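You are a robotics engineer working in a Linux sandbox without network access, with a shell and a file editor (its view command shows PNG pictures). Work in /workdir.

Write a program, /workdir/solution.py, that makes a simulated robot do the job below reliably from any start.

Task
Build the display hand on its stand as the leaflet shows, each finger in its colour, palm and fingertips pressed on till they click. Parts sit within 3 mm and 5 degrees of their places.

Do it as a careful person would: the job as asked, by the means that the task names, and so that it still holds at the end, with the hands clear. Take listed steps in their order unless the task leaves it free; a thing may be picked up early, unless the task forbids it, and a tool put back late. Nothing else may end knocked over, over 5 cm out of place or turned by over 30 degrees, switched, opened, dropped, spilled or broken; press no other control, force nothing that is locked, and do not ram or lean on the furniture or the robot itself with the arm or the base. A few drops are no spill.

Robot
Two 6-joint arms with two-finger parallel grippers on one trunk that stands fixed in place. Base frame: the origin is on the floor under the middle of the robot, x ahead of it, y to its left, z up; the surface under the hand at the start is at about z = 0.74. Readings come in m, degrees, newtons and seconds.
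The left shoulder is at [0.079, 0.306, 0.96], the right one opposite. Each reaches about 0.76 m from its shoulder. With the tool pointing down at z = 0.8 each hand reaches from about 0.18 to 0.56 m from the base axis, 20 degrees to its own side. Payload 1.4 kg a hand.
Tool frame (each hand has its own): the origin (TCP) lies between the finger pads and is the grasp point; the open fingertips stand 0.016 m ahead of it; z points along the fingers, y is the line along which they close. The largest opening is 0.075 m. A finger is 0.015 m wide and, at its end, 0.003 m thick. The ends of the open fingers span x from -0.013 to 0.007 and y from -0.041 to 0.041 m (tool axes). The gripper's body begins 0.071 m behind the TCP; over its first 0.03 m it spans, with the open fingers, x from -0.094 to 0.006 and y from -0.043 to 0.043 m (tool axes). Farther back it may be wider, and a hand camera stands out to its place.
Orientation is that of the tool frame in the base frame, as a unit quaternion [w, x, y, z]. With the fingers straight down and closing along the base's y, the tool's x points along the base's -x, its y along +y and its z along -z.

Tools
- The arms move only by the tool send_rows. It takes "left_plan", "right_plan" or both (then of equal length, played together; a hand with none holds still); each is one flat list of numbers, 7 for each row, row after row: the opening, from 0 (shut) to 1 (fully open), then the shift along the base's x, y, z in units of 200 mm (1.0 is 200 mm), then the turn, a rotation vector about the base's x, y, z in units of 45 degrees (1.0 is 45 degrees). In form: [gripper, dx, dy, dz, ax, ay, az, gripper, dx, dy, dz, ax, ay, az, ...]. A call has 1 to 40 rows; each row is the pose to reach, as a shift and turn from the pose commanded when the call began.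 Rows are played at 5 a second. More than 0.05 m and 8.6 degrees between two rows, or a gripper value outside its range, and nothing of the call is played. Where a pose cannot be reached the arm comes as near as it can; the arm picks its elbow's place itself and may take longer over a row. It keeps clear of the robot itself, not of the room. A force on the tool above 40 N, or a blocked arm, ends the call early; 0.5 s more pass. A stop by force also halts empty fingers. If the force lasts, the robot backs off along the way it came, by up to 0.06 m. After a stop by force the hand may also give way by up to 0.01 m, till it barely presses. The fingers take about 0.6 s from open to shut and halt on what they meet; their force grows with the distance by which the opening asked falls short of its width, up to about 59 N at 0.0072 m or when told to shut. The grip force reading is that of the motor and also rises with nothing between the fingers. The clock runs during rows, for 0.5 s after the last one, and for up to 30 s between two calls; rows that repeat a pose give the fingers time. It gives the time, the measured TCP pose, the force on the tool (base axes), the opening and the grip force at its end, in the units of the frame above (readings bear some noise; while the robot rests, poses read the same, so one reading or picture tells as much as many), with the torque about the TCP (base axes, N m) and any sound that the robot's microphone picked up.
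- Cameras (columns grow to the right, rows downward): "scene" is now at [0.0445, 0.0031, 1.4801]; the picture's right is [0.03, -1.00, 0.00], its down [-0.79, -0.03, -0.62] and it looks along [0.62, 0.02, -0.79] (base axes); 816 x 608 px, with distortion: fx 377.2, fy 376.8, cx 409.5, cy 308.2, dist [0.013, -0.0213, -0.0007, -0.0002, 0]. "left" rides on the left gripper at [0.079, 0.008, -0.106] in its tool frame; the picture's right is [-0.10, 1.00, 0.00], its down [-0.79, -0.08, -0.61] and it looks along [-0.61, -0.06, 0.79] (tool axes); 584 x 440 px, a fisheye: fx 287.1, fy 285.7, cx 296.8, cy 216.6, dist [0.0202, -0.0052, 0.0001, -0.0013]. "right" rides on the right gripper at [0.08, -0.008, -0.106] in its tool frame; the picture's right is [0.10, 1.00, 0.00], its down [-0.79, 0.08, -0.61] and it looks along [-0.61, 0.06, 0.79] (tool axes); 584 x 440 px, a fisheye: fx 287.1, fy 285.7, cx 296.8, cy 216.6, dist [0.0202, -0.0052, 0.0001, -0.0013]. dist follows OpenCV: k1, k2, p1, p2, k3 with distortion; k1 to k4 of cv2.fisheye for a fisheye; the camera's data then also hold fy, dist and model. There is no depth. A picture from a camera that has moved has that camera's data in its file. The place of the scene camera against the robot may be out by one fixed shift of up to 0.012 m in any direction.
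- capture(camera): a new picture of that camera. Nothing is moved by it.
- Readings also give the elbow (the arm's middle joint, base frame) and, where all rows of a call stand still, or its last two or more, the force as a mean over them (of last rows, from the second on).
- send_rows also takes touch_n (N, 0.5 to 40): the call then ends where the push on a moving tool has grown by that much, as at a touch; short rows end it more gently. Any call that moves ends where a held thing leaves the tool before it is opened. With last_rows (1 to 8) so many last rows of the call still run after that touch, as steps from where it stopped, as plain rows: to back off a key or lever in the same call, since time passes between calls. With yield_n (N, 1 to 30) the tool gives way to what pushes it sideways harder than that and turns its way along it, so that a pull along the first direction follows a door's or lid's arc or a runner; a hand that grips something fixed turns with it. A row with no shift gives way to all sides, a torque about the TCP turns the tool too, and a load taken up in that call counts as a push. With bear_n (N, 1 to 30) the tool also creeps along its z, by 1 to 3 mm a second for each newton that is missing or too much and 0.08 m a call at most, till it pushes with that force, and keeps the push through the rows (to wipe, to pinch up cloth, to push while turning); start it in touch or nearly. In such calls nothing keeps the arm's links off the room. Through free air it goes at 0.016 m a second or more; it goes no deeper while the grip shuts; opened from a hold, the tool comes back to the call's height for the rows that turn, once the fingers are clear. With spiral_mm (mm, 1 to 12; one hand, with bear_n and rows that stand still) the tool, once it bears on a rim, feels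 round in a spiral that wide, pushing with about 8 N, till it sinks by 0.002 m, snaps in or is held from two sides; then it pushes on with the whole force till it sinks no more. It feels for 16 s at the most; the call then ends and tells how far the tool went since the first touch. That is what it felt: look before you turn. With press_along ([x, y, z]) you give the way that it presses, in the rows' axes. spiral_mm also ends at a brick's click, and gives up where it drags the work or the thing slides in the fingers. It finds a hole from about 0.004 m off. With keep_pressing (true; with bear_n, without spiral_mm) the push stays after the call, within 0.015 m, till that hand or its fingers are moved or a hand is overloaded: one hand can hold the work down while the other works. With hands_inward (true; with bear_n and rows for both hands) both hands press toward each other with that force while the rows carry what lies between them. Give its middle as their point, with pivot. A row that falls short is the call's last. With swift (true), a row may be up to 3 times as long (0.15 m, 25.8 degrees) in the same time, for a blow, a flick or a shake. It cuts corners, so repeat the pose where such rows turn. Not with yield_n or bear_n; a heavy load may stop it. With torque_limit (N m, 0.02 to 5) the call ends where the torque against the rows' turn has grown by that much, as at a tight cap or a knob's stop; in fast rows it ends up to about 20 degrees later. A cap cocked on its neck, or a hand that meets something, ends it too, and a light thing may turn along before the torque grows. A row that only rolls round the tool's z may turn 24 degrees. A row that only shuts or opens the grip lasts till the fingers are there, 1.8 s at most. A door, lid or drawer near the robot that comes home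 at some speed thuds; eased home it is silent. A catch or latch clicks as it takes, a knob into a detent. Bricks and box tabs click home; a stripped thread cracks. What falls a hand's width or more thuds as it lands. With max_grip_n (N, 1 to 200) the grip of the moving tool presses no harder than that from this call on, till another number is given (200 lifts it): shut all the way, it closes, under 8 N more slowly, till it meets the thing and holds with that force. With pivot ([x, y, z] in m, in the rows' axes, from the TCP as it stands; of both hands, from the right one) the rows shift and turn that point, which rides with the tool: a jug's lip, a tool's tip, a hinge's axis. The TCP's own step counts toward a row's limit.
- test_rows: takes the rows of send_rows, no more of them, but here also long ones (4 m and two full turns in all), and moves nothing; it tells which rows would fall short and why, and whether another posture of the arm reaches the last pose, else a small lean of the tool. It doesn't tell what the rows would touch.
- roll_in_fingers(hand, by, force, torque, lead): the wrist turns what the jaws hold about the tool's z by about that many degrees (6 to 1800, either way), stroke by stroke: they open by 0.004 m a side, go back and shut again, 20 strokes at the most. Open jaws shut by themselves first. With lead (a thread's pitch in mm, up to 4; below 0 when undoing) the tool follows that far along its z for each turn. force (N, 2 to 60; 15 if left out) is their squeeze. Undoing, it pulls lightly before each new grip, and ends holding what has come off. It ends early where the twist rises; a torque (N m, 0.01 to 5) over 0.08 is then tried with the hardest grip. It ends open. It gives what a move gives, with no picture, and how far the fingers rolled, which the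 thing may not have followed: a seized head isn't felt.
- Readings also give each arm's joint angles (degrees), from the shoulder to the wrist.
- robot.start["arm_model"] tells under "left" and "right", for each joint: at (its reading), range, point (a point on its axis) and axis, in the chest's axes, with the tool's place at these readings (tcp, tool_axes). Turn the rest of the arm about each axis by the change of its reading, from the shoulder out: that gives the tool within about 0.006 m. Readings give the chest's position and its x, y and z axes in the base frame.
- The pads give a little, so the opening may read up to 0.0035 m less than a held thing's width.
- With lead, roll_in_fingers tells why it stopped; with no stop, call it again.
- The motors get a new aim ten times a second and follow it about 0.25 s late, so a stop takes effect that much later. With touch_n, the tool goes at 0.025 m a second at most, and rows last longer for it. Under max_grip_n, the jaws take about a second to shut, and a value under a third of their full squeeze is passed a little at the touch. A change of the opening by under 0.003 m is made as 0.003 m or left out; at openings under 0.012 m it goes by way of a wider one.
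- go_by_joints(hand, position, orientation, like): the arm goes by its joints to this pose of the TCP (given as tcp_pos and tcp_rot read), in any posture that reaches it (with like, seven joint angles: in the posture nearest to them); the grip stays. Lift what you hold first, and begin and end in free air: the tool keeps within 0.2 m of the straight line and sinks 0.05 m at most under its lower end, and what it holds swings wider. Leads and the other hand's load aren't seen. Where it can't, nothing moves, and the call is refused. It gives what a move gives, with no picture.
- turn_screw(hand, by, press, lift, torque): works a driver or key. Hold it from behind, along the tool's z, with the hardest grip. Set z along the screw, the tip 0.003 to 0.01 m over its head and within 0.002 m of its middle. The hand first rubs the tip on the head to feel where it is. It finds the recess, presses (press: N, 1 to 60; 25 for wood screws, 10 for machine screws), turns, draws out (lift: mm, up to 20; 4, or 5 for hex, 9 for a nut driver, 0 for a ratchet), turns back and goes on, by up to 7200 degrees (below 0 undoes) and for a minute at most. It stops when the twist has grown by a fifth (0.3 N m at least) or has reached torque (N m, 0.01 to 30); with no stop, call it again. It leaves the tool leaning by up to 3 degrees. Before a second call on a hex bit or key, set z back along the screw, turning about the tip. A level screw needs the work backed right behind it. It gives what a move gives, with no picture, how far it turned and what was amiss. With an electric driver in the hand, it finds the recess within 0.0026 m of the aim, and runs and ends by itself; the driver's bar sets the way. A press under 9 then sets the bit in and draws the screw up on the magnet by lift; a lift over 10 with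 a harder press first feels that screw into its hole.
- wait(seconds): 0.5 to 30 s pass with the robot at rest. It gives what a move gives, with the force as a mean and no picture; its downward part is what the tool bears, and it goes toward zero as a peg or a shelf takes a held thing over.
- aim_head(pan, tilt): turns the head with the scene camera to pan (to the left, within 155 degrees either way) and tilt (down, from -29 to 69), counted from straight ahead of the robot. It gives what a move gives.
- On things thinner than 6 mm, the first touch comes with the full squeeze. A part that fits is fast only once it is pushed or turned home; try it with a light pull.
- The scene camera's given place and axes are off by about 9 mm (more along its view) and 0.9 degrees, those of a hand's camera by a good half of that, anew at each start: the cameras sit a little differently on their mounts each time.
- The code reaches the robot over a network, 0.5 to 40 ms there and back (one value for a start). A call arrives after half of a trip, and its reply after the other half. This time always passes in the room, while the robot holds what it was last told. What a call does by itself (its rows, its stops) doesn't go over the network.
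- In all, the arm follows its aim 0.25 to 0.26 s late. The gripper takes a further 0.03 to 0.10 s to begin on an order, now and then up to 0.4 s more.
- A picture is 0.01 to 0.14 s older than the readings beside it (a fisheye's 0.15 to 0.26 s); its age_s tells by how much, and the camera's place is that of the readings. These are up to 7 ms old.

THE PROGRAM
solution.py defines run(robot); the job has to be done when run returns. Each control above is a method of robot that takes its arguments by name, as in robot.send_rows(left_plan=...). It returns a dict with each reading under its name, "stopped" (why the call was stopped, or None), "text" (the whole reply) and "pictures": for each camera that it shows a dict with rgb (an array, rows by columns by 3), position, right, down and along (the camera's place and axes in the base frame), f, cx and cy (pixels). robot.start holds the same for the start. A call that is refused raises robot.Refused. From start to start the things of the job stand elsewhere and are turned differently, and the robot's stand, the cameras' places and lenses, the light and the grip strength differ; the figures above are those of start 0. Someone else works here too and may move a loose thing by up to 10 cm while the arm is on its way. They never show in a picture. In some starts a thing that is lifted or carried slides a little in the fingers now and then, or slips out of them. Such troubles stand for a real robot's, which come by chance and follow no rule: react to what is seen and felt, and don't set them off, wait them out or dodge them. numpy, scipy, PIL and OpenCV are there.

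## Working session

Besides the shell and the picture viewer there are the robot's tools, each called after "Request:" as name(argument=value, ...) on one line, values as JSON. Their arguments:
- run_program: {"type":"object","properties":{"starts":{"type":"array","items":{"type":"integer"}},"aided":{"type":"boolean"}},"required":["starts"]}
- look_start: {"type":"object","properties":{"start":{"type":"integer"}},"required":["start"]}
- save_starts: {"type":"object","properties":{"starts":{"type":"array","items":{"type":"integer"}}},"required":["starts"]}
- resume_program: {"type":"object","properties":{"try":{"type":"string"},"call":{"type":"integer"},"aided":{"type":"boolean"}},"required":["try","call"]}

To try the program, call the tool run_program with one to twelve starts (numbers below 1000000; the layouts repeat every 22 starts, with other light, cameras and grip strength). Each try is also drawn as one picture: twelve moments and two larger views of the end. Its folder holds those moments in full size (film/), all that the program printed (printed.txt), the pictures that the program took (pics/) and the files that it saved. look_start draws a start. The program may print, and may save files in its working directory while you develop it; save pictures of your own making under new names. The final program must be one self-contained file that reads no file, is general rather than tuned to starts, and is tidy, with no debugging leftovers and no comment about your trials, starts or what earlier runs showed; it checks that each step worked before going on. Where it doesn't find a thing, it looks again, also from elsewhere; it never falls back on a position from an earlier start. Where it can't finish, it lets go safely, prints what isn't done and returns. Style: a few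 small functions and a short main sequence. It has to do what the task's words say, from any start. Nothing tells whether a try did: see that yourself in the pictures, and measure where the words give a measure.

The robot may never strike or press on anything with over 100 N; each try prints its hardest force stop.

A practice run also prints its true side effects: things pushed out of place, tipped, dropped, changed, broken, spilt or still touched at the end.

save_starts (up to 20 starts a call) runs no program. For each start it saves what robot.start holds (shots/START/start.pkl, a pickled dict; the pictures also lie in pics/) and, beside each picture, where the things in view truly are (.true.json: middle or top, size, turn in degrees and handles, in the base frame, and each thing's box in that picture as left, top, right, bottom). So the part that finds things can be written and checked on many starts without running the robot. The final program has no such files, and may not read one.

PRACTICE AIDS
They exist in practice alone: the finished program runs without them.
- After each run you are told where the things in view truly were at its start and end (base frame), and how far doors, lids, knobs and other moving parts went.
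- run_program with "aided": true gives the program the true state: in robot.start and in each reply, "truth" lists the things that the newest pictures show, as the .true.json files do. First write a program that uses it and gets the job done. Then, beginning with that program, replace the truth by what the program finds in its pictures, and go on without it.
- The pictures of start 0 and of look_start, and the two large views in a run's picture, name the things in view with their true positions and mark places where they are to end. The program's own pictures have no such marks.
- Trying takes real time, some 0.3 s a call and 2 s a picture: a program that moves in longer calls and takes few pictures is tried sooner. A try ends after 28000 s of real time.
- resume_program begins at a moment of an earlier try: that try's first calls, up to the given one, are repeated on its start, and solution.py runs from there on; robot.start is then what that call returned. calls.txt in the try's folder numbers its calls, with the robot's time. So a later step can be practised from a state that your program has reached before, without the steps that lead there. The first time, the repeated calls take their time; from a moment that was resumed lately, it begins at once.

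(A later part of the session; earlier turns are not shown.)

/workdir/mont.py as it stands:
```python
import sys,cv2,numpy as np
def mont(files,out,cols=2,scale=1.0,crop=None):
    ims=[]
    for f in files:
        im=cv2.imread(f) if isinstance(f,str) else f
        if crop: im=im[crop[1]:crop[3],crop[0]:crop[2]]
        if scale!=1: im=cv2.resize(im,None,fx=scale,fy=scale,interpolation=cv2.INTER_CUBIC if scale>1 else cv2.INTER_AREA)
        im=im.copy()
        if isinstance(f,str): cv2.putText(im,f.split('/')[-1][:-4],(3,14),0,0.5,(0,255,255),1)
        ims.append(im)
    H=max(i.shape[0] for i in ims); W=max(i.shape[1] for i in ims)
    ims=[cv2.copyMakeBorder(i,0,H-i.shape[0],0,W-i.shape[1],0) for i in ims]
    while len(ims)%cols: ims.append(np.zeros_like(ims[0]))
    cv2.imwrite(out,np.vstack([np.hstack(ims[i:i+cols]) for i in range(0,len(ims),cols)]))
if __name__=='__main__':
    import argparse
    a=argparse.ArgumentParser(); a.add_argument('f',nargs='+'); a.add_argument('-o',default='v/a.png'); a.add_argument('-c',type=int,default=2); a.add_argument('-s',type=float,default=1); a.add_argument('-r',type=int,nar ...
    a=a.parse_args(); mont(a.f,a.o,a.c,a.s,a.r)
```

```bash
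cd /workdir && cat src/a_base.py; cat mk.sh; cat tips.sh; cat t49.py; cat off.py
```

```text
"""Builds the display hand on its stand: cuff, wrist ring, palm, long and short segments, fingertips.

One Kalman filter holds the poses of all parts together with the errors of both arms and their
cameras, and is fed with the parts' outlines in every picture. Grips are chosen by inverse
kinematics and a clearance model; a part that can't go straight to its place is set down in between.
"""
import itertools
from functools import partial
from typing import NamedTuple

import cv2
import numpy as np
from scipy.spatial import ConvexHull, cKDTree
from scipy.spatial.transform import Rotation

MM, DEG = 0.001, np.pi / 180
TABLE = 0.74
UP = np.array([0, 0, 1.0])
SIDE = {"left": 1, "right": -1}


# ---------------------------------------------------------------- geometry

def unit(v):
    return v / np.linalg.norm(v, axis=-1, keepdims=True)


def turn(x=0.0, y=0.0, z=0.0):
    """The rotation matrix of a rotation vector."""
    return cv2.Rodrigues(np.array([x, y, z], float))[0]


def frame(p=(0, 0, 0), R=np.eye(3)):
    T = np.eye(4)
    T[:3, :3], T[:3, 3] = R, p
    return T


def inverse(T):
    return frame(-T[:3, :3].T @ T[:3, 3], T[:3, :3].T)


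def apply(T, points):
    return np.asarray(points) @ T[:3, :3].T + T[:3, 3]


def rotvec(R):
    return Rotation.from_matrix(R[:3, :3]).as_rotvec()


def adjoint(T):
    A = np.zeros((6, 6))
    A[:3, :3] = A[3:, 3:] = T[:3, :3]
    A[:3, 3:] = np.cross(T[:3, 3], T[:3, :3].T).T
    return A


def heading(v):
    return np.arctan2(v[1], v[0])


def wrap(angle, period=2 * np.pi):
    return (angle + period / 2) % period - period / 2


# ---------------------------------------------------------------- arm kinematics

UPPER_ARM, FOREARM, WRIST = 0.264, np.array([-0.06, 0, 0.245]), 0.0739
WRIST_TO_TCP = np.array([0.044, 0, 0.1663])
LOWEST, HIGHEST = np.radians([-140, -88, 14, -88, -88, -118]), np.radians([140, 118, 175, 88, 88, 118])


def shoulder(hand):
    return np.array([0.06, 0.3 * SIDE[hand], 0.96])


def tool_axes(yaw, lean):
    """Fingers down and closing level, leaning toward the direction yaw."""
    return turn(z=yaw) @ turn(y=np.pi - lean)


def forward(hand, q):
    """The tool's frame, and a point and an axis for each joint."""
    R = turn(z=q[0])
    points, across = [shoulder(hand), shoulder(hand) + 0.02 * R[:, 0]], R[:, 1]
    for angle, link in zip(q[1:4], (UPPER_ARM * UP, FOREARM, WRIST * UP)):
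        R = R @ turn(y=angle)
        points.append(points[-1] + R @ link)
    swing, R = R[:, 0], R @ turn(x=q[4]) @ turn(z=q[5])
    return (frame(points[-1] + R @ WRIST_TO_TCP, R), np.array(points + points[-1:]),
            np.array([UP, across, across, across, swing, R[:, 2]]))


def joints_for(hand, T):
    """The joint angles that give a tool frame; None beyond the arm's length."""
    w = apply(T, -WRIST_TO_TCP) - shoulder(hand)
    M = turn(z=-heading(w)) @ T[:3, :3]
    pitch = np.arctan2(M[0, 2], M[2, 2]) % (2 * np.pi)
    r, z = np.hypot(w[0], w[1]) - 0.02 - WRIST * np.sin(pitch), w[2] - WRIST * np.cos(pitch)
    fore = np.linalg.norm(FOREARM)
    cosine = (r * r + z * z - UPPER_ARM ** 2 - fore ** 2) / (2 * UPPER_ARM * fore)
    if abs(cosine) > 1:
        return None
    bend = np.arccos(cosine)
    lift = np.arctan2(r, z) - np.arctan2(fore * np.sin(bend), UPPER_ARM + fore * cosine)
    elbow = bend + np.arctan2(-FOREARM[0], FOREARM[2])
    return np.array([heading(w), lift, elbow, pitch - lift - elbow, -np.arcsin(M[1, 2]), np.arctan2(M[1, 0], M[1, 1])])


def gravity_torque(hand, q):
    T, points, axes = forward(hand, q)
    masses = np.array([0, 1.47, 0.98, 0.47, 0.40, 0.85])
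    centres = np.vstack([(points[:-1] + points[1:]) / 2, apply(T, [-0.03, 0, -0.097])])
    moments = np.cumsum((masses[:, None] * centres)[::-1], 0)[::-1] - np.cumsum(masses[::-1])[::-1, None] * points
    return (np.cross(moments, -9.81 * UP) * axes).sum(1)


# ---------------------------------------------------------------- shapes

class Solid:
    """A convex piece, given by its corners in mm. The outline of a shiny one isn't measured."""

    def __init__(self, corners, shiny=False):
        self.corners, self.shiny = np.asarray(corners, float) * MM, shiny
        self.planes = np.unique(ConvexHull(self.corners).equations.round(6), axis=0)
        self.middle = (self.corners.min(0) + self.corners.max(0)) / 2
        self.reach = np.linalg.norm(self.corners - self.middle, axis=1).max()

    def distances(self, points):
        return points @ self.planes[:, :3].T + self.planes[:, 3]

    def skin(self, step=4 * MM):
        """Points spread over the surface."""
        axes = [np.linspace(a, b, int((b - a) / step) + 2) for a, b in zip(self.corners.min(0), self.corners.max(0))]
        grid = np.stack(np.meshgrid(*axes), -1).reshape(-1, 3)
        d = self.distances(grid)
        return (grid - self.planes[d.argmax(1), :3] * d.max(1)[:, None])[abs(d.max(1)) < step / 2]

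    def entered_at(self, origin, rays):
        """How far along each ray the solid begins; infinite for a miss."""
        rate = rays @ self.planes[:, :3].T + 1e-12
        t = -self.distances(origin) / rate
        near, far = np.where(rate < 0, t, 0).max(1), np.where(rate > 0, t, np.inf).min(1)
        return np.where(near < far, near, np.inf)


def lathe(profile, x=0, sides=32, shiny=False):
    angles = np.arange(sides) * 2 * np.pi / sides
    return Solid([(x + r * np.cos(a), r * np.sin(a), z) for r, z in profile for a in angles], shiny)


def bead(diameter, height, chamfer):
    r = diameter / 2
    return lathe([(r - chamfer, 0), (r, chamfer), (r, height - chamfer), (r - chamfer, height)])


def slab(outline, thickness, shiny=False):
    return Solid([(x, y, z) for x, z in outline for y in (-thickness / 2, thickness / 2)], shiny)


def box(xs, ys, zs, shiny=False):
    return Solid(list(itertools.product(xs, ys, zs)), shiny)


# finger colour: (pin's x on the palm, height of its foot, lengths of its segments), in mm
DIGITS = {"orange": (-62, 35, (34,)), "red": (-36, 69, (31, 18)), "yellow": (-12, 69, (36, 22)),
          "green": (12, 69, (32, 19)), "purple": (36, 69, (25, 15))}
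PIN_RADIUS, PIN_STUB = 3, 11
PLATE, CUFF_HEIGHT, RING_HEIGHT, TENON_TOP = 14, 24, 14, 74
PLATE_CORNERS = [(sx * (75 - i), sy * (50 - j), z) for sx in (1, -1) for sy in (1, -1)
                 for z, i, j in ((0, 2, 2), (2, 2, 0), (2, 0, 2), (12, 2, 0), (12, 0, 2), (PLATE, 2, 2))]
STAND_SHAPE = [Solid(PLATE_CORNERS), lathe([(9, PLATE), (9, 52)], sides=12, shiny=True),
               box((-7.5, 7.5), (-4, 4), (52, TENON_TOP), shiny=True)]
CUFF_SHAPE = [lathe([(26.8, 0), (27.05, 2.4), (27.05, 10.5), (25, 17.8), (22.9, 23.3), (21, CUFF_HEIGHT)])]
RING_SHAPE = [bead(38.05, RING_HEIGHT, 2.9)]
TIP_SHAPE = [lathe([(8.45, 0), (8.87, 0.45), (8.87, 12.3), (8, 16), (6.05, 19), (3.05, 21)])]
PALM_WEIGHT = 1.1
PALM_SHAPE = [slab([(-27.3, 0), (27.3, 0), (46.7, 26.7), (46.7, 69), (-46.7, 69), (-46.7, 26.7)], 24.3),
              slab([(-27.3, 0), (0, 0), (0, 34.9), (-71.7, 34.9), (-71.7, 25.7)], 24.3)]
PALM_SHAPE += [lathe([(PIN_RADIUS, foot), (PIN_RADIUS, foot + sum(lengths) + PIN_STUB)], x, 8, shiny=True)
               for x, foot, lengths in DIGITS.values()]

# One finger's outline as its camera sees it: (x, distance from the pad's face, z) in the tool's axes, in mm.
FINGER = np.array([(6.5, 23.2, -52.1), (6.1, 21.3, -45.9), (6.1, 13.9, -28), (6.1, 7.6, -13), (5.5, 5.6, 0), (5.9, 2.6, 15.3),
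                   (4.6, 0, 16), (-6, 0, 16), (-19.3, 0, 1), (-28.8, 0, -14), (-38.9, 0, -29)])
FINGER_PIECES = [[(x, y, z) for z, back, thick in levels for x in (6, back) for y in (0, thick)]
                 for levels in ([(16, -6, 2.8), (1, -19.3, 5.5), (-13, -28.3, 7.6)], [(-13, -28.3, 7.6), (-45, -55, 21.3)],
                                [(-45, -55, 21.3), (-71, -94, 24)])]
FINGER_SOLIDS = {side: [Solid(np.multiply(piece, (1, side, 1))) for piece in FINGER_PIECES] for side in (1, -1)}
GRIPPER_SOLIDS = [box((-96, 8), (-52, 52), (-112, -55)), box((68, 104), (-24, 24), (-135, -97)),
                  box((0, 80), (-18, 18), (-135, -105)), lathe([(36, -205), (36, -110)], -44, 8)]
LINK_SOLIDS = [lathe([(radius, -50), (radius, length + 50)], sides=8, shiny=True) for radius, length in ((65, 264), (75, 252), (55, 74))]
OPEN = 0.075
#!/bin/bash
# mk.sh [experiment.py]: builds the development solution.py
cd /workdir; cat src/*.py dbg.py shapefit.py $1 dev.py > solution.py; python3 -m py_compile solution.py
#!/bin/bash
# tips.sh run [from]: compact log of the tips
awk -v F="${2:-MOVE fingertip.*seat}" '$0~F{on=1} on' $(ls -d /workdir/runs/$1*|head -1)/out.txt | sed 's/  */ /g; s/\[ /[/g; s/ \]/]/g' | grep -v 'heard' | grep -v '^ true' | grep -v nudge | awk '/^ look/{ printf " %s%s",$5,(index($0,"held")? substr($0,index($0,"held")+6,3):""); next} /dip|wiggle/{printf " %s",$0; next} /click/{printf " %s/%s",$2,$4; next} {print $0}' | cut -c1-${W:-220}
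exec(open('off.py').read())
R=Run(sys.argv[1]); a,b=map(int,sys.argv[2:4])
for n in range(a,b+1):
    s=R.at(n); s.study(); t=R.w.things['palm']
    tr=[x for x in R.log[R.call][2].get('truth',[]) if x['name']=='palm']
    _,G=compare(R.log[0][2]['truth'],Run0.w) if 0 else (0,0)
    print(n,R.call,R.cam,'est',centre(t)*1000,'foot',t.pose()[:3,3]*1000,'tilt %.1f'%(np.arccos(t.pose()[2,2].clip(-1,1))/DEG),'|',*[(np.array(x['centre'])*1000,x['tilt'],x['foot_top_z']) for x in tr], 'stand',R.w.things['stand'].pose()[:2,3]*1000)
import glob
for f in sorted(glob.glob('/workdir/src/*.py')): exec(compile(open(f).read(),f,'exec'))
exec(open('/workdir/dbg.py').read())
from mont import mont
class Fake:
    Refused=Exception
    def __init__(s,st): s.start=pickle.load(open(f'/workdir/shots/{st}/start.pkl','rb'))
import json,os
class Run:
    """A finished run: at(n) gives the world before look n and its Sight."""
    def __init__(s,name):
        s.dir=glob.glob(f'/workdir/runs/{name}*')[0]; s.log=pickle.load(open(s.dir+'/log.pkl','rb')); s.start=s.log[0][2]; s.b=Builder(s); s.w=s.b.world
    def shot(s,call,cam):
        if not call: return s.start['pictures'][cam]
        d=dict(s.log[call][2]['pictures'][cam]); k=sum(e[0]=='capture' for e in s.log[:call]); d['rgb']=cv2.imread(sorted(glob.glob(f'{s.dir}/pics/*.png'),key=lambda f:int(os.path.basename(f).split('_')[0]))[3+k])[...,::-1]; return d
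    def at(s,n):
        sn,call,cam=pickle.load(open(f'{s.dir}/snap/{n:03d}.pkl','rb')); restore(s.w,sn); s.call=call; s.cam=cam
        for a in s.b.arms.values(): a.aim=a.model.q
        return s.w.sight(cam,s.shot(call,cam))
    def looks(s): return range(1,len(os.listdir(s.dir+'/snap'))+1)
def P(*a): print(*a)
```

```bash
cd /workdir && ls runs | tail -14; d=$(ls -d runs/035*38* | head -1); echo $d; awk '/MOVE palm/{on=1} on' $d/out.txt | cut -c1-230 | head -120; cat dbg.py | head -120
```

```text
034_start42
034_start5
035_start16
035_start23
035_start25
035_start31
035_start34
035_start35
035_start36
035_start37
035_start38
035_start39
035_start40
035_start60
runs/035_start38
MOVE palm r50 seat 0 cost 0.2 0.2 h 0 from [ 0.71 -0.11] call 73
  look 27 call 75 r 0 min 0.00 d 0.0 0.00
  look 28 call 76 s 16 min 0.51 d 0.0 0.00
  look 29 call 78 r 1 min 0.78 d 1.8 0.22
   nudge [11.09 14.51  4.49  6.14  7.48  1.53] rot 7.3
  look 30 call 86 r 1 min 0.77 d 0.0 0.01 held 0.77 d[-5.58  0.12  3.94] [ 3.19 -0.98  2.55]
  took width 0.0051
  look 31 call 88 r 3 min 0.54 d 0.9 0.13 held 0.54 d[ 0.19 -0.25 -0.67] [0.26 0.59 0.05]
  look 32 call 90 r 3 min 0.84 d 0.8 0.12 held 0.00 d[-0.  0.  0.] [-0. -0. -0.]
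  look 33 call 91 s 11 min 0.87 d 0.0 0.00 held 0.00 d[ 0.  0. -0.] [0. 0. 0.]
   nudge [2.42 1.03 1.51 1.44 0.52] rot 0.3
  look 34 call 96 r 3 min 0.88 d 0.8 0.15 held 0.00 d[ 0.  0. -0.] [0. 0. 0.]
  look 35 call 97 s 11 min 0.87 d 0.0 0.00 held 0.00 d[ 0.  0. -0.] [0. 0. 0.]
   nudge [1.18 1.12 0.41] rot 0.6
  look 36 call 100 r 3 min 0.90 d 0.3 0.05 held 0.00 d[-0.  0.  0.] [ 0. -0.  0.]
  look 37 call 101 s 11 min 0.86 d 0.0 0.00 held 0.00 d[ 0.  0. -0.] [0. 0. 0.]
   nudge [0.59] rot 0.7
   dip [-0.66  2.31  2.88]
   wiggle [ 0.71 -0.25  2.55]
  MISS (0, 0) [-2.    8.97 25.12] [0.8, 1.9, 2.8]
  look 38 call 106 r 3 min 0.83 d 0.6 0.12 held 0.00 d[-0. -0.  0.] [ 0. -0.  0.]
  look 39 call 107 s 11 min 0.89 d 0.0 0.00 held 0.00 d[ 0. -0.  0.] [0. 0. 0.]
   nudge [0.55] rot 0.3
   dip [-0.91  0.49  3.65]
   wiggle [-0.07 -1.08  2.36]
  MISS (0, 0) [-3.9  14.93 24.56] [2.4, 2.6, 5.6]
  look 40 call 112 r 3 min 0.55 d 1.2 0.17 held 0.00 d[-0.  0.  0.] [ 0. -0.  0.]
  look 41 call 113 s 11 min 0.89 d 0.0 0.00 held 0.00 d[ 0. -0.  0.] [0. 0. 0.]
   nudge [3.25 0.75] rot 0.8
  look 42 call 115 r 3 min 0.56 d 0.2 0.02 held 0.00 d[-0. -0.  0.] [-0. -0. -0.]
  look 43 call 116 s 11 min 0.88 d 0.0 0.00 held 0.00 d[0. 0. 0.] [0. 0. 0.]
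   nudge [0.71] rot 0.8
   dip [-2.31  6.7   4.05]
   wiggle [-1.8   6.15  2.5 ]
  MISS (0, 2.5) [-4.51 12.37 25.59] [1.4, 2.6, 2.1]
  look 44 call 121 r 2 min 0.83 d 1.5 0.28 held 0.00 d[-0. -0.  0.] [ 0.  0. -0.] lost ['fingertip 1']
  look 45 call 122 s 11 min 0.87 d 0.0 0.00 held 0.00 d[ 0. -0.  0.] [ 0.  0. -0.]
   nudge [2.68 1.38 1.75 1.81 0.89] rot 1.9
  look 46 call 127 r 2 min 0.89 d 1.0 0.19 held 0.00 d[-0.  0.  0.] [-0. -0. -0.]
  look 47 call 128 s 11 min 0.86 d 0.0 0.00 held 0.00 d[ 0. -0.  0.] [-0.  0. -0.]
   nudge [1.37 2.03 2.19 0.37] rot 1.2
  look 48 call 132 r 2 min 0.88 d 0.2 0.03 held 0.00 d[ 0.  0. -0.] [0. 0. 0.]
  look 49 call 133 s 11 min 0.86 d 0.0 0.00 held 0.00 d[ 0. -0.  0.] [-0.  0. -0.]
   nudge [0.5] rot 1.2
   dip [ 0.8  -3.71 -5.01]
   nudge [0.] rot 0.0
  SLIP in regrip call 141
  SLIP in press_home call 141
  SLIP in attempt call 141
  look 50 call 145 r 9 min 0.60 d 0.9 0.19
  look 51 call 147 r 5 min 0.69 d 0.6 0.13
  look 52 call 151 l 7 min 0.69 d 2.2 0.14
  UNSEEN ['palm'] z [52.] fit [0]
  NOW palm [0.52 0.12 0.77] [0. 0. 1.] lost
   true palm [414. 126. 771.] yaw -81.0 tilt 86 z [752. 790.] | est-true [96.49 -4.38 38.  ] tilt 0.0
 OVERVIEW ['palm']
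  look 53 call 153 s 15 min 0.51 d 0.0 0.00 lost ['palm']
 OVERVIEW ['palm']
  look 54 call 154 s 16 min 0.51 d 0.0 0.00 lost ['palm']
  look 55 call 156 l 10 min 0.49 d 0.8 0.20 lost ['palm']
  look 56 call 158 l 10 min 0.46 d 0.5 0.07 lost ['palm']
  look 57 call 160 l 8 min 0.65 d 0.7 0.11 lost ['palm']
  look 58 call 162 l 6 min 0.55 d 0.5 0.37 lost ['palm']
  look 59 call 165 r 7 min 0.54 d 0.5 0.17 lost ['palm']
  look 60 call 167 r 7 min 0.67 d 0.4 0.09 lost ['palm']
  look 61 call 169 r 3 min 0.74 d 0.6 0.13 lost ['palm']
  look 62 call 171 r 5 min 0.83 d 0.2 0.06 lost ['palm']
 OVERVIEW ['palm']
  look 63 call 173 s 16 min 0.51 d 0.0 0.00 lost ['palm']
END ['palm', 'long orange segment', 'long red segment', 'short red segment', 'long yellow segment', 'short yellow segment', 'long green segment', 'short green segment', 'long purple segment', 'short purple segment', 'fingertip 1',
real 314 in calls 157 calls 173 looks 63
import pickle,time,sys
np.set_printoptions(precision=2,suppress=True,linewidth=200)
def draw(s,scale=1.5):
    im=cv2.resize(np.clip(s.picture.rgb[...,::-1]*255,0,255).astype(np.uint8),None,fx=scale,fy=scale,interpolation=cv2.INTER_CUBIC)
    so=s.solids_in_view()
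    for t in s.things:
        if not t.known: continue
        X,uv,n,sh=s.contour(t,s.relative(t)[0],so)
        c=(0,0,255) if t.lost else (0,255,255) if t in s.fits else (255,0,255)
        for u in uv: cv2.circle(im,tuple(map(int,np.round((u+.5)*scale-.5))),0,c,-1)
        if len(uv): cv2.putText(im,'%.2f'%s.fits.get(t,0),(int(uv[:,0].max()*scale)+2,int(uv[:,1].mean()*scale)),0,.35,c,1)
    return im
HCOL={.034:'long orange segment',.031:'long red segment',.018:'short red segment',.036:'long yellow segment',.022:'short yellow segment',.032:'long green segment',.019:'short green segment',.025:'long purple segment',.015:'short purple segment'}
def true_map(truth,w):
    out={}
    for t in truth:
        n=t['name']; c=np.array(t['centre'])
        if 'segment' in n: n=HCOL.get(t['size'][2])
        if n=='hand stand': n='stand'
        if n=='fingertip':
            c2=[x for x in w.things.values() if x.colour=='blue' and x.known]
            n=min(c2,key=lambda x:np.linalg.norm(x.middle()-c)).name if c2 else None
        if n in w.things: out[n]=t
    return out
def centre(t):
    P=np.vstack([s.corners for s in t.solids]); return apply(t.pose(),(P.min(0)+P.max(0))/2)
def compare(truth,w):
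    m={n:t for n,t in true_map(truth,w).items() if w.things[n].known}
    A=np.array([centre(w.things[n]) for n in m]); B=np.array([t['centre'] for t in m.values()])
    ok=np.linalg.norm(A-B-np.median(A-B,0),axis=1)<.025
    a,b=A[ok,:2]-A[ok,:2].mean(0),B[ok,:2]-B[ok,:2].mean(0); th=np.arctan2((a[:,0]*b[:,1]-a[:,1]*b[:,0]).sum(),(a*b).sum())
    G=frame(np.r_[B[ok,:2].mean(0),0],turn(z=th))@frame(np.r_[-A[ok,:2].mean(0),0]); e=(apply(G,A)-B)/MM; out={}
    for (n,t),x in zip(m.items(),e):
        T=G@w.things[n].pose(); y=None
        if n in('stand','palm'): y=wrap(heading(T[:3,0])-t['yaw']*DEG,np.pi if n=='stand' else 2*np.pi)/DEG
        if 'tip' in n: y=wrap(heading(T[:3,2])-t['yaw']*DEG)/DEG if abs(T[2,2])<.5 else 999
        out[n]=(x,y)
    return out,G
def zoom(s,t,scale=4,T=None,pad=14):
    X,uv,n,sh=s.contour(t,s.relative(t)[0] if T is None else T,s.solids_in_view()); o=s.picture.edges(t.colour,uv,n,2)
    a=np.maximum(uv.min(0)-pad,0).astype(int); b=(uv.max(0)+pad).astype(int)
    im=cv2.resize(np.clip(s.picture.rgb[a[1]:b[1],a[0]:b[0],::-1]**.7*255,0,255).astype(np.uint8),None,fx=scale,fy=scale,interpolation=cv2.INTER_CUBIC)
    P=lambda u:tuple(map(int,np.round((u-a+.5)*scale-.5)))
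    for u,m,e in zip(uv,n,o):
        if np.isnan(e): cv2.circle(im,P(u),1,(0,0,255),-1)
        else: cv2.line(im,P(u),P(u+m*e*5),(0,255,0)); cv2.circle(im,P(u),0,(255,255,255),-1)
    return im
def snap(w):
    pn=lambda p:None if p is None else p.name if isinstance(p,Thing) else p.hand
    node=lambda n:{k:(pn(v) if k=='parent' else v) for k,v in vars(n).items() if k not in('belief','solids','skin','failures')}
    return dict(x=w.belief.x.copy(),P=w.belief.P.copy(),things={k:node(t) for k,t in w.things.items()},cams={k:node(t) for k,t in w.cameras.items()},arms={h:{k:v for k,v in vars(a).items() if k!='belief'} for h,a in w.arms.items()},
        rest={k:(v if k!='reading' else {a:b for a,b in v.items() if a!='pictures'}) for k,v in vars(w).items() if k not in('robot','belief','things','cameras','arms')})
def restore(w,s):
    for k,v in s["things"].items():
        v.pop("weight",0)
        if "judged_from" in v: v["may_have_toppled"]=v.pop("judged_from")>0
    w.belief.x,w.belief.P=s['x'].copy(),s['P'].copy(); vars(w).update(s['rest'])
    for h in w.arms: vars(w.arms[h]).update(s['arms'][h])
    for D,S in((w.things,s['things']),(w.cameras,s['cams'])):
        for k,n in D.items(): vars(n).update(S[k]); n.parent=w.things.get(n.parent) or w.arms.get(n.parent)
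```

```bash
cd /workdir && d=runs/035_start38; python3 mont.py $d/see/027.jpg $d/see/029.jpg $d/see/030.jpg $d/see/031.jpg $d/see/032.jpg $d/see/033.jpg -c 3 -s 0.7 -o v/a.png; OMP_NUM_THREADS=1 python3 t49.py 035_start38 26 34
```

```text
26 73 right est [ 704.89 -102.03  809.17] foot [ 710.11 -113.39  740.17] tilt 0.0 | (array([703., -82., 809.]), 0, [0.74, 0.879]) stand [522.46 121.72]
27 75 right est [ 704.89 -102.03  809.17] foot [ 710.11 -113.39  740.17] tilt 0.0 | (array([703., -82., 809.]), 0, [0.74, 0.879]) stand [522.46 121.72]
28 76 scene est [ 705.04 -102.37  809.17] foot [ 710.34 -113.69  740.17] tilt 0.0 | (array([703., -82., 809.]), 0, [0.74, 0.879]) stand [522.59 121.66]
29 78 right est [ 705.51 -102.08  809.18] foot [ 710.78 -113.41  740.18] tilt 0.0 | (array([703., -82., 809.]), 0, [0.74, 0.879]) stand [522.68 121.64]
30 86 right est [709.94 -95.51 861.83] foot [ 713.17 -100.89  791.99] tilt 5.3 | (array([702., -79., 861.]), 5, [0.787, 0.935]) stand [522.68 121.64]
31 88 right est [517.67 132.24 899.55] foot [519.13 119.51 830.61] tilt 1.2 | (array([511., 147., 898.]), 1, [0.829, 0.968]) stand [522.69 121.63]
32 90 right est [516.99 132.86 886.13] foot [521.29 120.7  817.2 ] tilt 0.6 | (array([512., 148., 882.]), 0, [0.813, 0.952]) stand [522.67 121.65]
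33 91 scene est [517.02 132.88 886.11] foot [521.32 120.71 817.19] tilt 0.6 | (array([512., 148., 882.]), 0, [0.813, 0.952]) stand [522.73 121.67]
34 96 right est [520.21 134.35 889.69] foot [524.88 122.78 820.69] tilt 0.1 | (array([514., 150., 886.]), 1, [0.816, 0.956]) stand [522.73 121.68]
```

View /workdir/v/a.png

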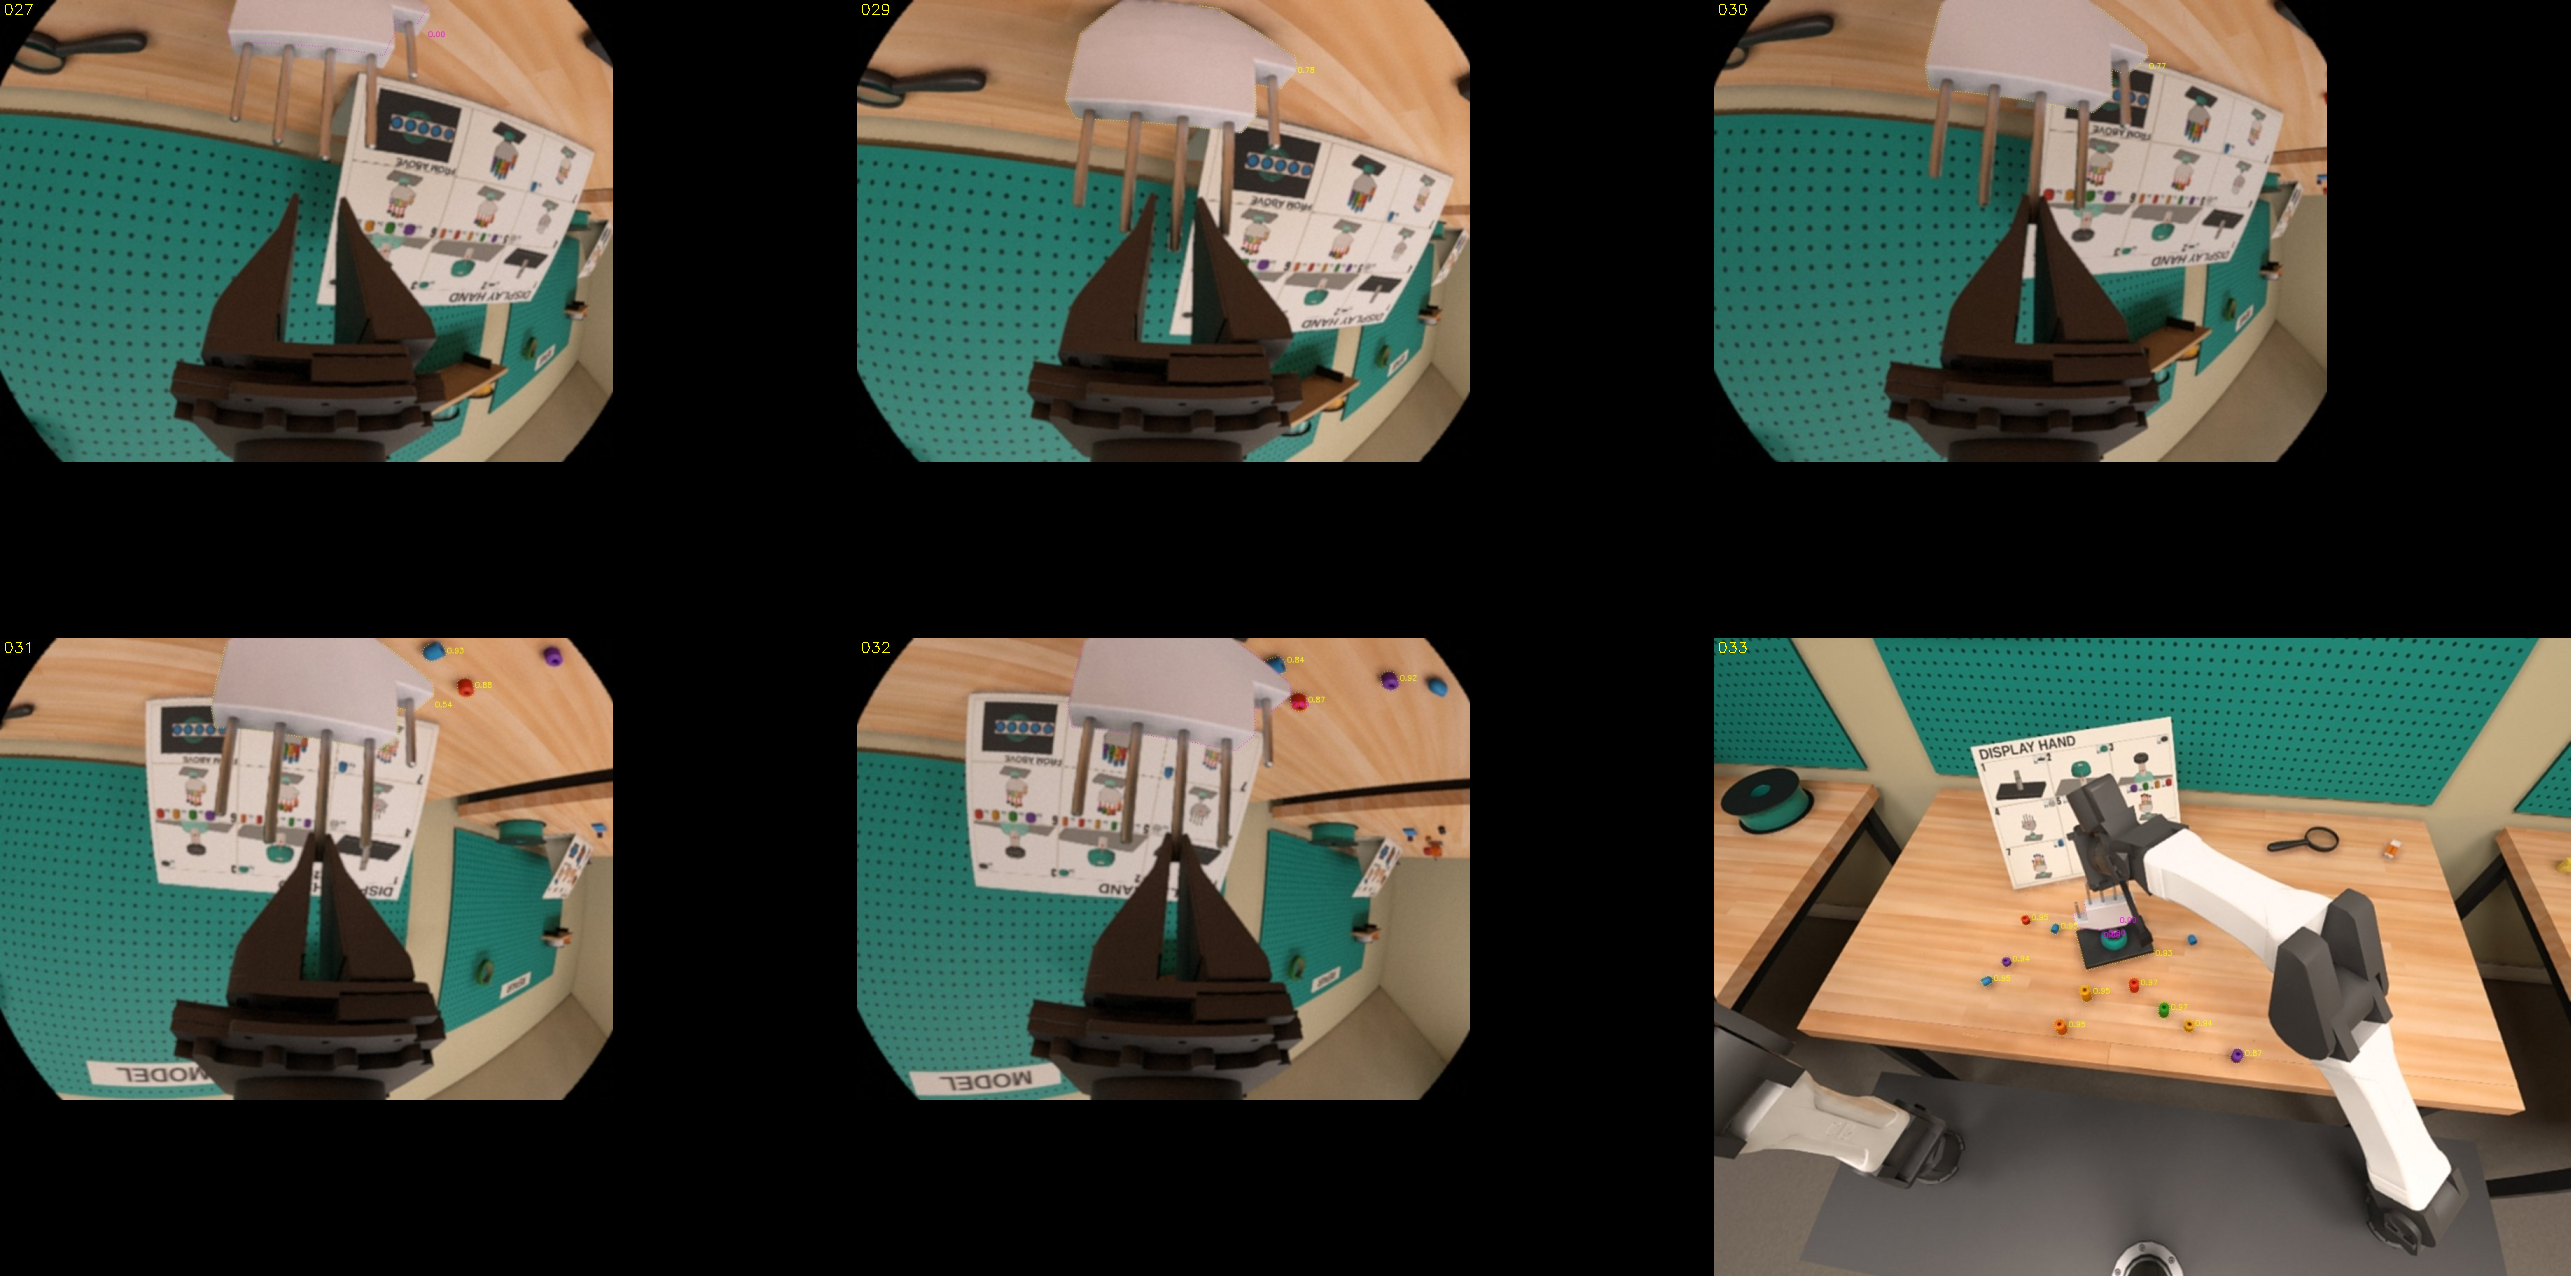

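```bash
cd /workdir && for d in runs/03[1-5]_*; do awk -v D=$(basename $d) '/^MOVE/{ if(on){print D,mv,"miss",m,"held:",h,"dips:",dp}; on=($2=="palm"); mv=$3" "$4" "$5" "$11$12$13$14; m=0; h=""; dp=""} on&&/MISS/{m++} on&&/held/&&/look/{ if(length(h)<50) h=h" "$5 substr($0,index($0,"held")+6,3)} on&&/dip/{ if(length(dp)<30){ s=$0; gsub(/dip| +/," ",s); dp=dp s}} END{if(on)print D,mv,"miss",m,h}' $d/out.txt; done | sed 's/  */ /g' | cut -c1-170
```

```text
032_start16 r50 seat 0 from[0.71-0.1 miss 0 r.50 r.59 s.80 r.58 s.77
033_start5 l60 stop[ 0.35 0from[0.69 miss 0 held: l.67 dips: 
033_start5 l20 seat 0 from[0.35-0.06] miss 0 l.72 l.75 s.77 l.74 s.76
034_start0 r40 seat 0 from[0.64-0.17] miss 0 held: dips: 
034_start0 r40 seat 0 from[0.63-0.17] miss 0 held: r.79 r.79 s.89 r.79 s.82 dips: [ 0.25 -0.3 -3.76]
034_start16 r50 seat 0 from[0.7-0.1] miss 0 held: r.50 r.58 s.72 r.59 s.78 dips: [ 0.08 0.73 -1.5 ]
034_start19 r50 seat 0 from[0.66-0.07] miss 0 held: r.78 r.83 s.88 r.83 s.90 dips: [-0.18 -0.5 -1.74]
034_start24 r30 seat 0 from[0.47-0.21] miss 0 held: r.80 r.78 s.74 r.78 s.72 dips: [ 0.14 -0.41 -4.4 ]
034_start26 r40 stop[0.32 0.18]up from[0.59-0.1 miss 0 held: r.78 dips: 
034_start26 l30 seat 0 from[0.320.18]call miss 0 held: l.84 l.87 s.68 l.85 s.84 dips: [-0.22 -0.81 -7.05]
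034_start28 r30 seat 0 from[0.55-0.14] miss 0 held: r.65 r.66 s.78 r.68 s.81 dips: [ 0.05 -0.25 -4.62]
034_start29 r30 seat 0 from[0.6-0.17] miss 0 held: r.68 r.84 s.84 r.80 s.86 r.75 s.82 dips: [ 0.16 -0.28 -0.59]
034_start30 r10 seat 0 from[0.5-0.19] miss 0 held: r.80 r.81 s.91 r.77 s.88 dips: [ 0.11 0.1 -3.83]
034_start32 r30 seat 0 from[0.61-0.09] miss 0 held: r.75 r.75 s.78 r.77 s.59 r.75 s.82 dips: [-0.29 2.56 0.44]
034_start33 r40 seat 0 from[0.61-0.18] miss 0 held: r.83 r.80 s.80 r.83 s.76 r.83 s.78 dips: [ 0.58 0.23 -1.46]
034_start42 r20 seat 0 from[0.55-0.29] miss 1 held: r.75 r.81 s.00 r.81 s.00 r.81 s.00 r.80 s.00 r.81 dips: [-0.96 -1.03 1.53] [ 1.55 -0.1 -0.42]
034_start5 l60 stop[ 0.35 0from[0.69 miss 0 held: l.00 dips: 
034_start5 l20 seat 0 from[0.35-0.07] miss 0 held: l.75 l.76 s.75 l.76 s.73 l.78 s.75 dips: [-0.06 -0.21 -1.14]
035_start16 r50 seat 0 from[0.7-0.09] miss 1 held: r.81 r.47 r.57 s.79 r.54 s.82 r.57 s.84 r.52 s.84 dips: [-1.15 2.44 0.31] [ 0.35 0.1 -5.34]
035_start23 l40 seat 0 from[0.47-0.15] miss 0 held: l.89 l.89 l.87 s.84 l.88 s.84 dips: [ 0.45 -0.69 -2.56]
035_start25 r50 seat 0 from[0.47-0.19] miss 0 held: r.83 r.57 r.66 s.77 r.67 s.79 dips: [-0.1 0.22 -5.55]
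035_start31 l30 seat 0 from[0.550.07]call miss 1 held: l.75 l.73 l.76 s.74 l.77 s.77 l.74 s.80 l.73 s.77 dips: [1.57 2.58 0.49] [ 0.49 -0.47 -4.44]
035_start34 l30 seat 0 from[0.48-0.06] miss 5 held: l.79 l.61 l.67 s.66 l.66 s.71 l.68 s.58 l.69 s.73 dips: [1.07 0.28 0.85] [ 1.2 -0.44 1.19]
035_start35 r40 seat 0 from[0.67-0.2 miss 1 held: r.81 r.81 r.80 s.84 r.81 s.89 r.81 s.83 r.80 s.89 dips: [-1.3 2.37 0.77] [ 0.67 -1.13 -5.45]
035_start36 l80 stop[0.42 0.48]up from[0.64-0.18] miss 0 held: dips: 
035_start36 l80 stop[0.42 0.48]up from[0.64-0.18] miss 0 held: dips: 
035_start36 l80 stop[0.42 0.48]up from[0.64-0.18] miss 0 held: l.83 l.00 dips: 
035_start36 l30 seat 0 from[0.420.48]call miss 0 held: l.62 l.72 l.75 s.73 l.76 s.61 dips: [ 0.24 0.36 -4.88]
035_start37 r50 seat 0 from[0.73-0.18] miss 0 held: r.80 r.73 r.79 s.81 r.78 s.86 dips: [ 0.02 -0.97 -4.92]
035_start38 r50 seat 0 from[0.71-0.11] miss 3 r.77 r.54 r.00 s.00 r.00 s.00 r.00 s.00 r.00 s.00
035_start39 r30 seat 0 from[0.53-0.29] miss 0 held: r.79 r.78 r.78 s.91 r.78 s.88 dips: [-0.04 -1.15 -2.36]
035_start40 r30 seat 0 from[0.58-0.3 miss 0 held: r.83 r.77 r.83 s.89 r.83 s.90 dips: [-0.07 -0.21 -3.5 ]
035_start60 r50 seat 0 from[0.71-0.1 miss 0 held: r.76 r.51 r.52 s.63 r.56 s.73 dips: [ 0.09 0.57 -2.35]
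```

```bash
cd /workdir && cat dev.py | cut -c1-260
```

```text
# ---- development harness
import pickle,time,sys,traceback,os
def P(*a):
    with open('out.txt','a') as f: print(*a,file=f)
class Tap:
    def __init__(s,robot): s.r=robot; s.start=robot.start; s.Refused=robot.Refused; s.log=[('start',None,robot.start)]; s.n=0; s.truth=robot.start.get('truth'); s.real=0
    def __getattr__(s,name):
        def f(**kw):
            t=time.time(); r=getattr(s.r,name)(**kw); s.real+=time.time()-t; s.n+=1
            if 'truth' in r and r['truth']: s.truth=r['truth']
            s.log.append((name,kw,{k:({c:{a:b for a,b in p.items() if a!='rgb'} for c,p in v.items()} if k=='pictures' else v) for k,v in r.items()}))
            extra=[l for l in r['text'].split('\n') if l and not l.startswith(('t:','left_','right_','chest','head','stops so','stopped in')) and 'joints allow' not in l]
            if name!='capture' and (extra or r['stopped']): P('  !',s.n,r['stopped'],extra)
            return r
        return f
LOOKS=[0]; VERB=[1]; TAP=[None]; SAVE=[True]
W=[None]; _sight=World.sight
def sight(s,*a,**k): W[0]=s; return _sight(s,*a,**k)
World.sight=sight
_study=Sight.study
def study(s,*a,**k):
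    arm=s.camera.parent; pre=arm.pose() if arm else None; held=[t for t in s.things if isinstance(t.parent,ArmModel) and arm in(None,t.parent)]; h0=[t.local() for t in held]
    os.makedirs('snap',exist_ok=True); pickle.dump((snap(W[0]),TAP[0].n,arm.hand if arm else 'scene'),open(f'snap/{LOOKS[0]+1:03d}.pkl','wb'))
    f=_study(s,*a,**k); LOOKS[0]+=1; s.LAST=f; globals()['LAST']=s
    if SAVE[0]: os.makedirs('see',exist_ok=True); cv2.imwrite(f'see/{LOOKS[0]:03d}.jpg',draw(s),[1,85])
    if OBSERVE: collect(s,.3)
    if VERB[0]:
        d=inverse(pre)@arm.pose() if arm else np.eye(4); lost=[t.name for t in s.things if t.lost or not t.known]
        P(f'  look {LOOKS[0]} call {TAP[0].n}',arm.hand[0] if arm else 's',len(f),'min %.2f'%min(f.values(),default=0),'d %.1f %.2f'%(np.linalg.norm(d[:3,3])/MM,np.linalg.norm(rotvec(d))/DEG),
          *[f"held {f.get(t,0):.2f} d{(t.local()-T)[:3,3]/MM} {rotvec(t.local()@inverse(T))/DEG}" for t,T in zip(held,h0)],*(['lost',lost] if lost else []))
    return f
Sight.study=study; OBSERVE=False
_shift=Arm.shift
def shift(s,c):
    q=s.model.q; r=_shift(s,c)
    if VERB[0]>1: P('    shift',c/DEG,'got',(s.model.q-q)/DEG)
    return r
Arm.shift=shift
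def true_of(w,t):
    tr=TAP[0].truth
    if not tr: return None
    c=centre(t); kind={'stand':'hand stand'}.get(t.name,t.name.split()[-1] if 'tip' not in t.name else 'fingertip')
    o=[x for x in tr if kind in x['name']]
    if not o: return None
    return min(o,key=lambda x:np.linalg.norm(np.array(x['centre'])-c))
def tell(w,*ts):
    for t in ts:
        x=true_of(w,t)
        if x: P('   true',t.name,np.array(x['centre'])*1000,'yaw',x['yaw'],'tilt',x['tilt'],'z',np.array(x['foot_top_z'])*1000,'| est-true',(centre(t)-x['centre'])*1000,'tilt %.1f'%(np.arccos(np.clip(t.pose()[2,2],-1,1))/DEG))
def wrapm(cls,name,before=None,after=None):
    f=getattr(cls,name)
    def g(s,*a,**k):
        if before: before(s,*a,**k)
        try: r=f(s,*a,**k)
        except Slipped: P(f'  SLIP in {name} call',TAP[0].n); raise
        if after: after(s,r,*a,**k)
        return r
    setattr(cls,name,g)
def gs(g): return f"{g.hand[0]}{g.hold.lean}"+(f'/{g.hold.skew}' if g.hold.skew else '')
def after_carry(s,r,m,seat=None):
    t=m.thing
    if seat and t.parent is seat.support: P('  SEATED',t.name,(t.local()[:3,3]/MM-(seat.x,0,seat.z)),'call',TAP[0].n)
    else: P('  NOW',t.name,t.middle(),t.pose()[:3,2],'lost' if t.lost else '')
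    tell(s.world,t)
wrapm(Builder,'carry',lambda s,m,seat=None:P('MOVE',m.thing.name,gs(m.grip),'seat %d'%seat.x if seat else 'stop'+str(m.put.place.T[:2,3])+('up' if m.put.place.T[2,2]>.5 else 'lying'),'cost %.1f %.1f h %.0f'%(m.take.cost,m.put.cost,m.put.height/MM),'from',m.thi
wrapm(Builder,'drag',lambda s,t,a,*r:P('DRAG',t.name,a.hand,t.middle(),'call',TAP[0].n),lambda s,r,t,*a:P('  NOW',t.middle(),t.lost))
wrapm(Builder,'free',lambda s,t:P('FREE',t.name,t.middle(),'call',TAP[0].n))
wrapm(Builder,'unseen',None,lambda s,r,p:P('  UNSEEN' if r else '  seen',[t.name for t in r],'z',np.array([t.local()[2,3] for t in p])/MM,'fit',np.array([LAST.fits.get(t,0) for t in p])))
wrapm(Builder,'overview',lambda s:P(' OVERVIEW',[t.name for t in s.things.values() if t.lost or not t.known]))
wrapm(Builder,'take',None,lambda s,r,a,m:P('  took' if r else '  NOT TAKEN','width',a.span))
wrapm(Threading,'attempt',None,lambda s,r,a,l:P('  in' if r else '  MISS',a,s.offset()/MM,s.arm.read('wrist_force')))
wrapm(Threading,'align',lambda s,a:globals().update(THR=s))
wrapm(Arm,'dip',None,lambda s,r,*a:P('   dip',THR.offset()/MM-(0,0,THR.seat.entry)))
wrapm(Arm,'wiggle',None,lambda s,r,*a:P('   wiggle',THR.offset()/MM-(0,0,THR.seat.entry)))
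PU=[]
wrapm(Arm,'push',None,lambda s,r,T,f:PU.append('%d:%.1f'%(f,THR.offset()[2]/MM)))
wrapm(Arm,'regrip',None,lambda s,r:PU.append('R'))
wrapm(Threading,'press_home',lambda s:PU.clear(),lambda s,r:P('   click',r,'pushes',','.join(PU)))
_run=globals().get('EXPERIMENT') or run
def run(robot):
    tap=TAP[0]=Tap(robot); t0=time.time()
    try: _run(tap); P('END',W[0] and [t.name for t in W[0].loose()])
    except Exception: P(traceback.format_exc()); print(traceback.format_exc()[-600:])
    P('real %.0f in calls %.0f calls %d looks %d'%(time.time()-t0,tap.real,tap.n,LOOKS[0])); pickle.dump(tap.log,open('log.pkl','wb'))
    if OBSERVE: pickle.dump({k:[(vars(o[0]),o[1].name,*o[2:]) for o in v] for k,v in OBS.items()},open('obs.pkl','wb'))
_nudge=Arm.nudge
def nudge(s,point,T,within,dipping=False):
    r=_nudge(s,point,T,within,dipping); P('   nudge',np.array(r)/MM,'rot %.1f'%(np.linalg.norm(rotvec(T@inverse(s.pose())))/DEG)); return r
Arm.nudge=nudge
```

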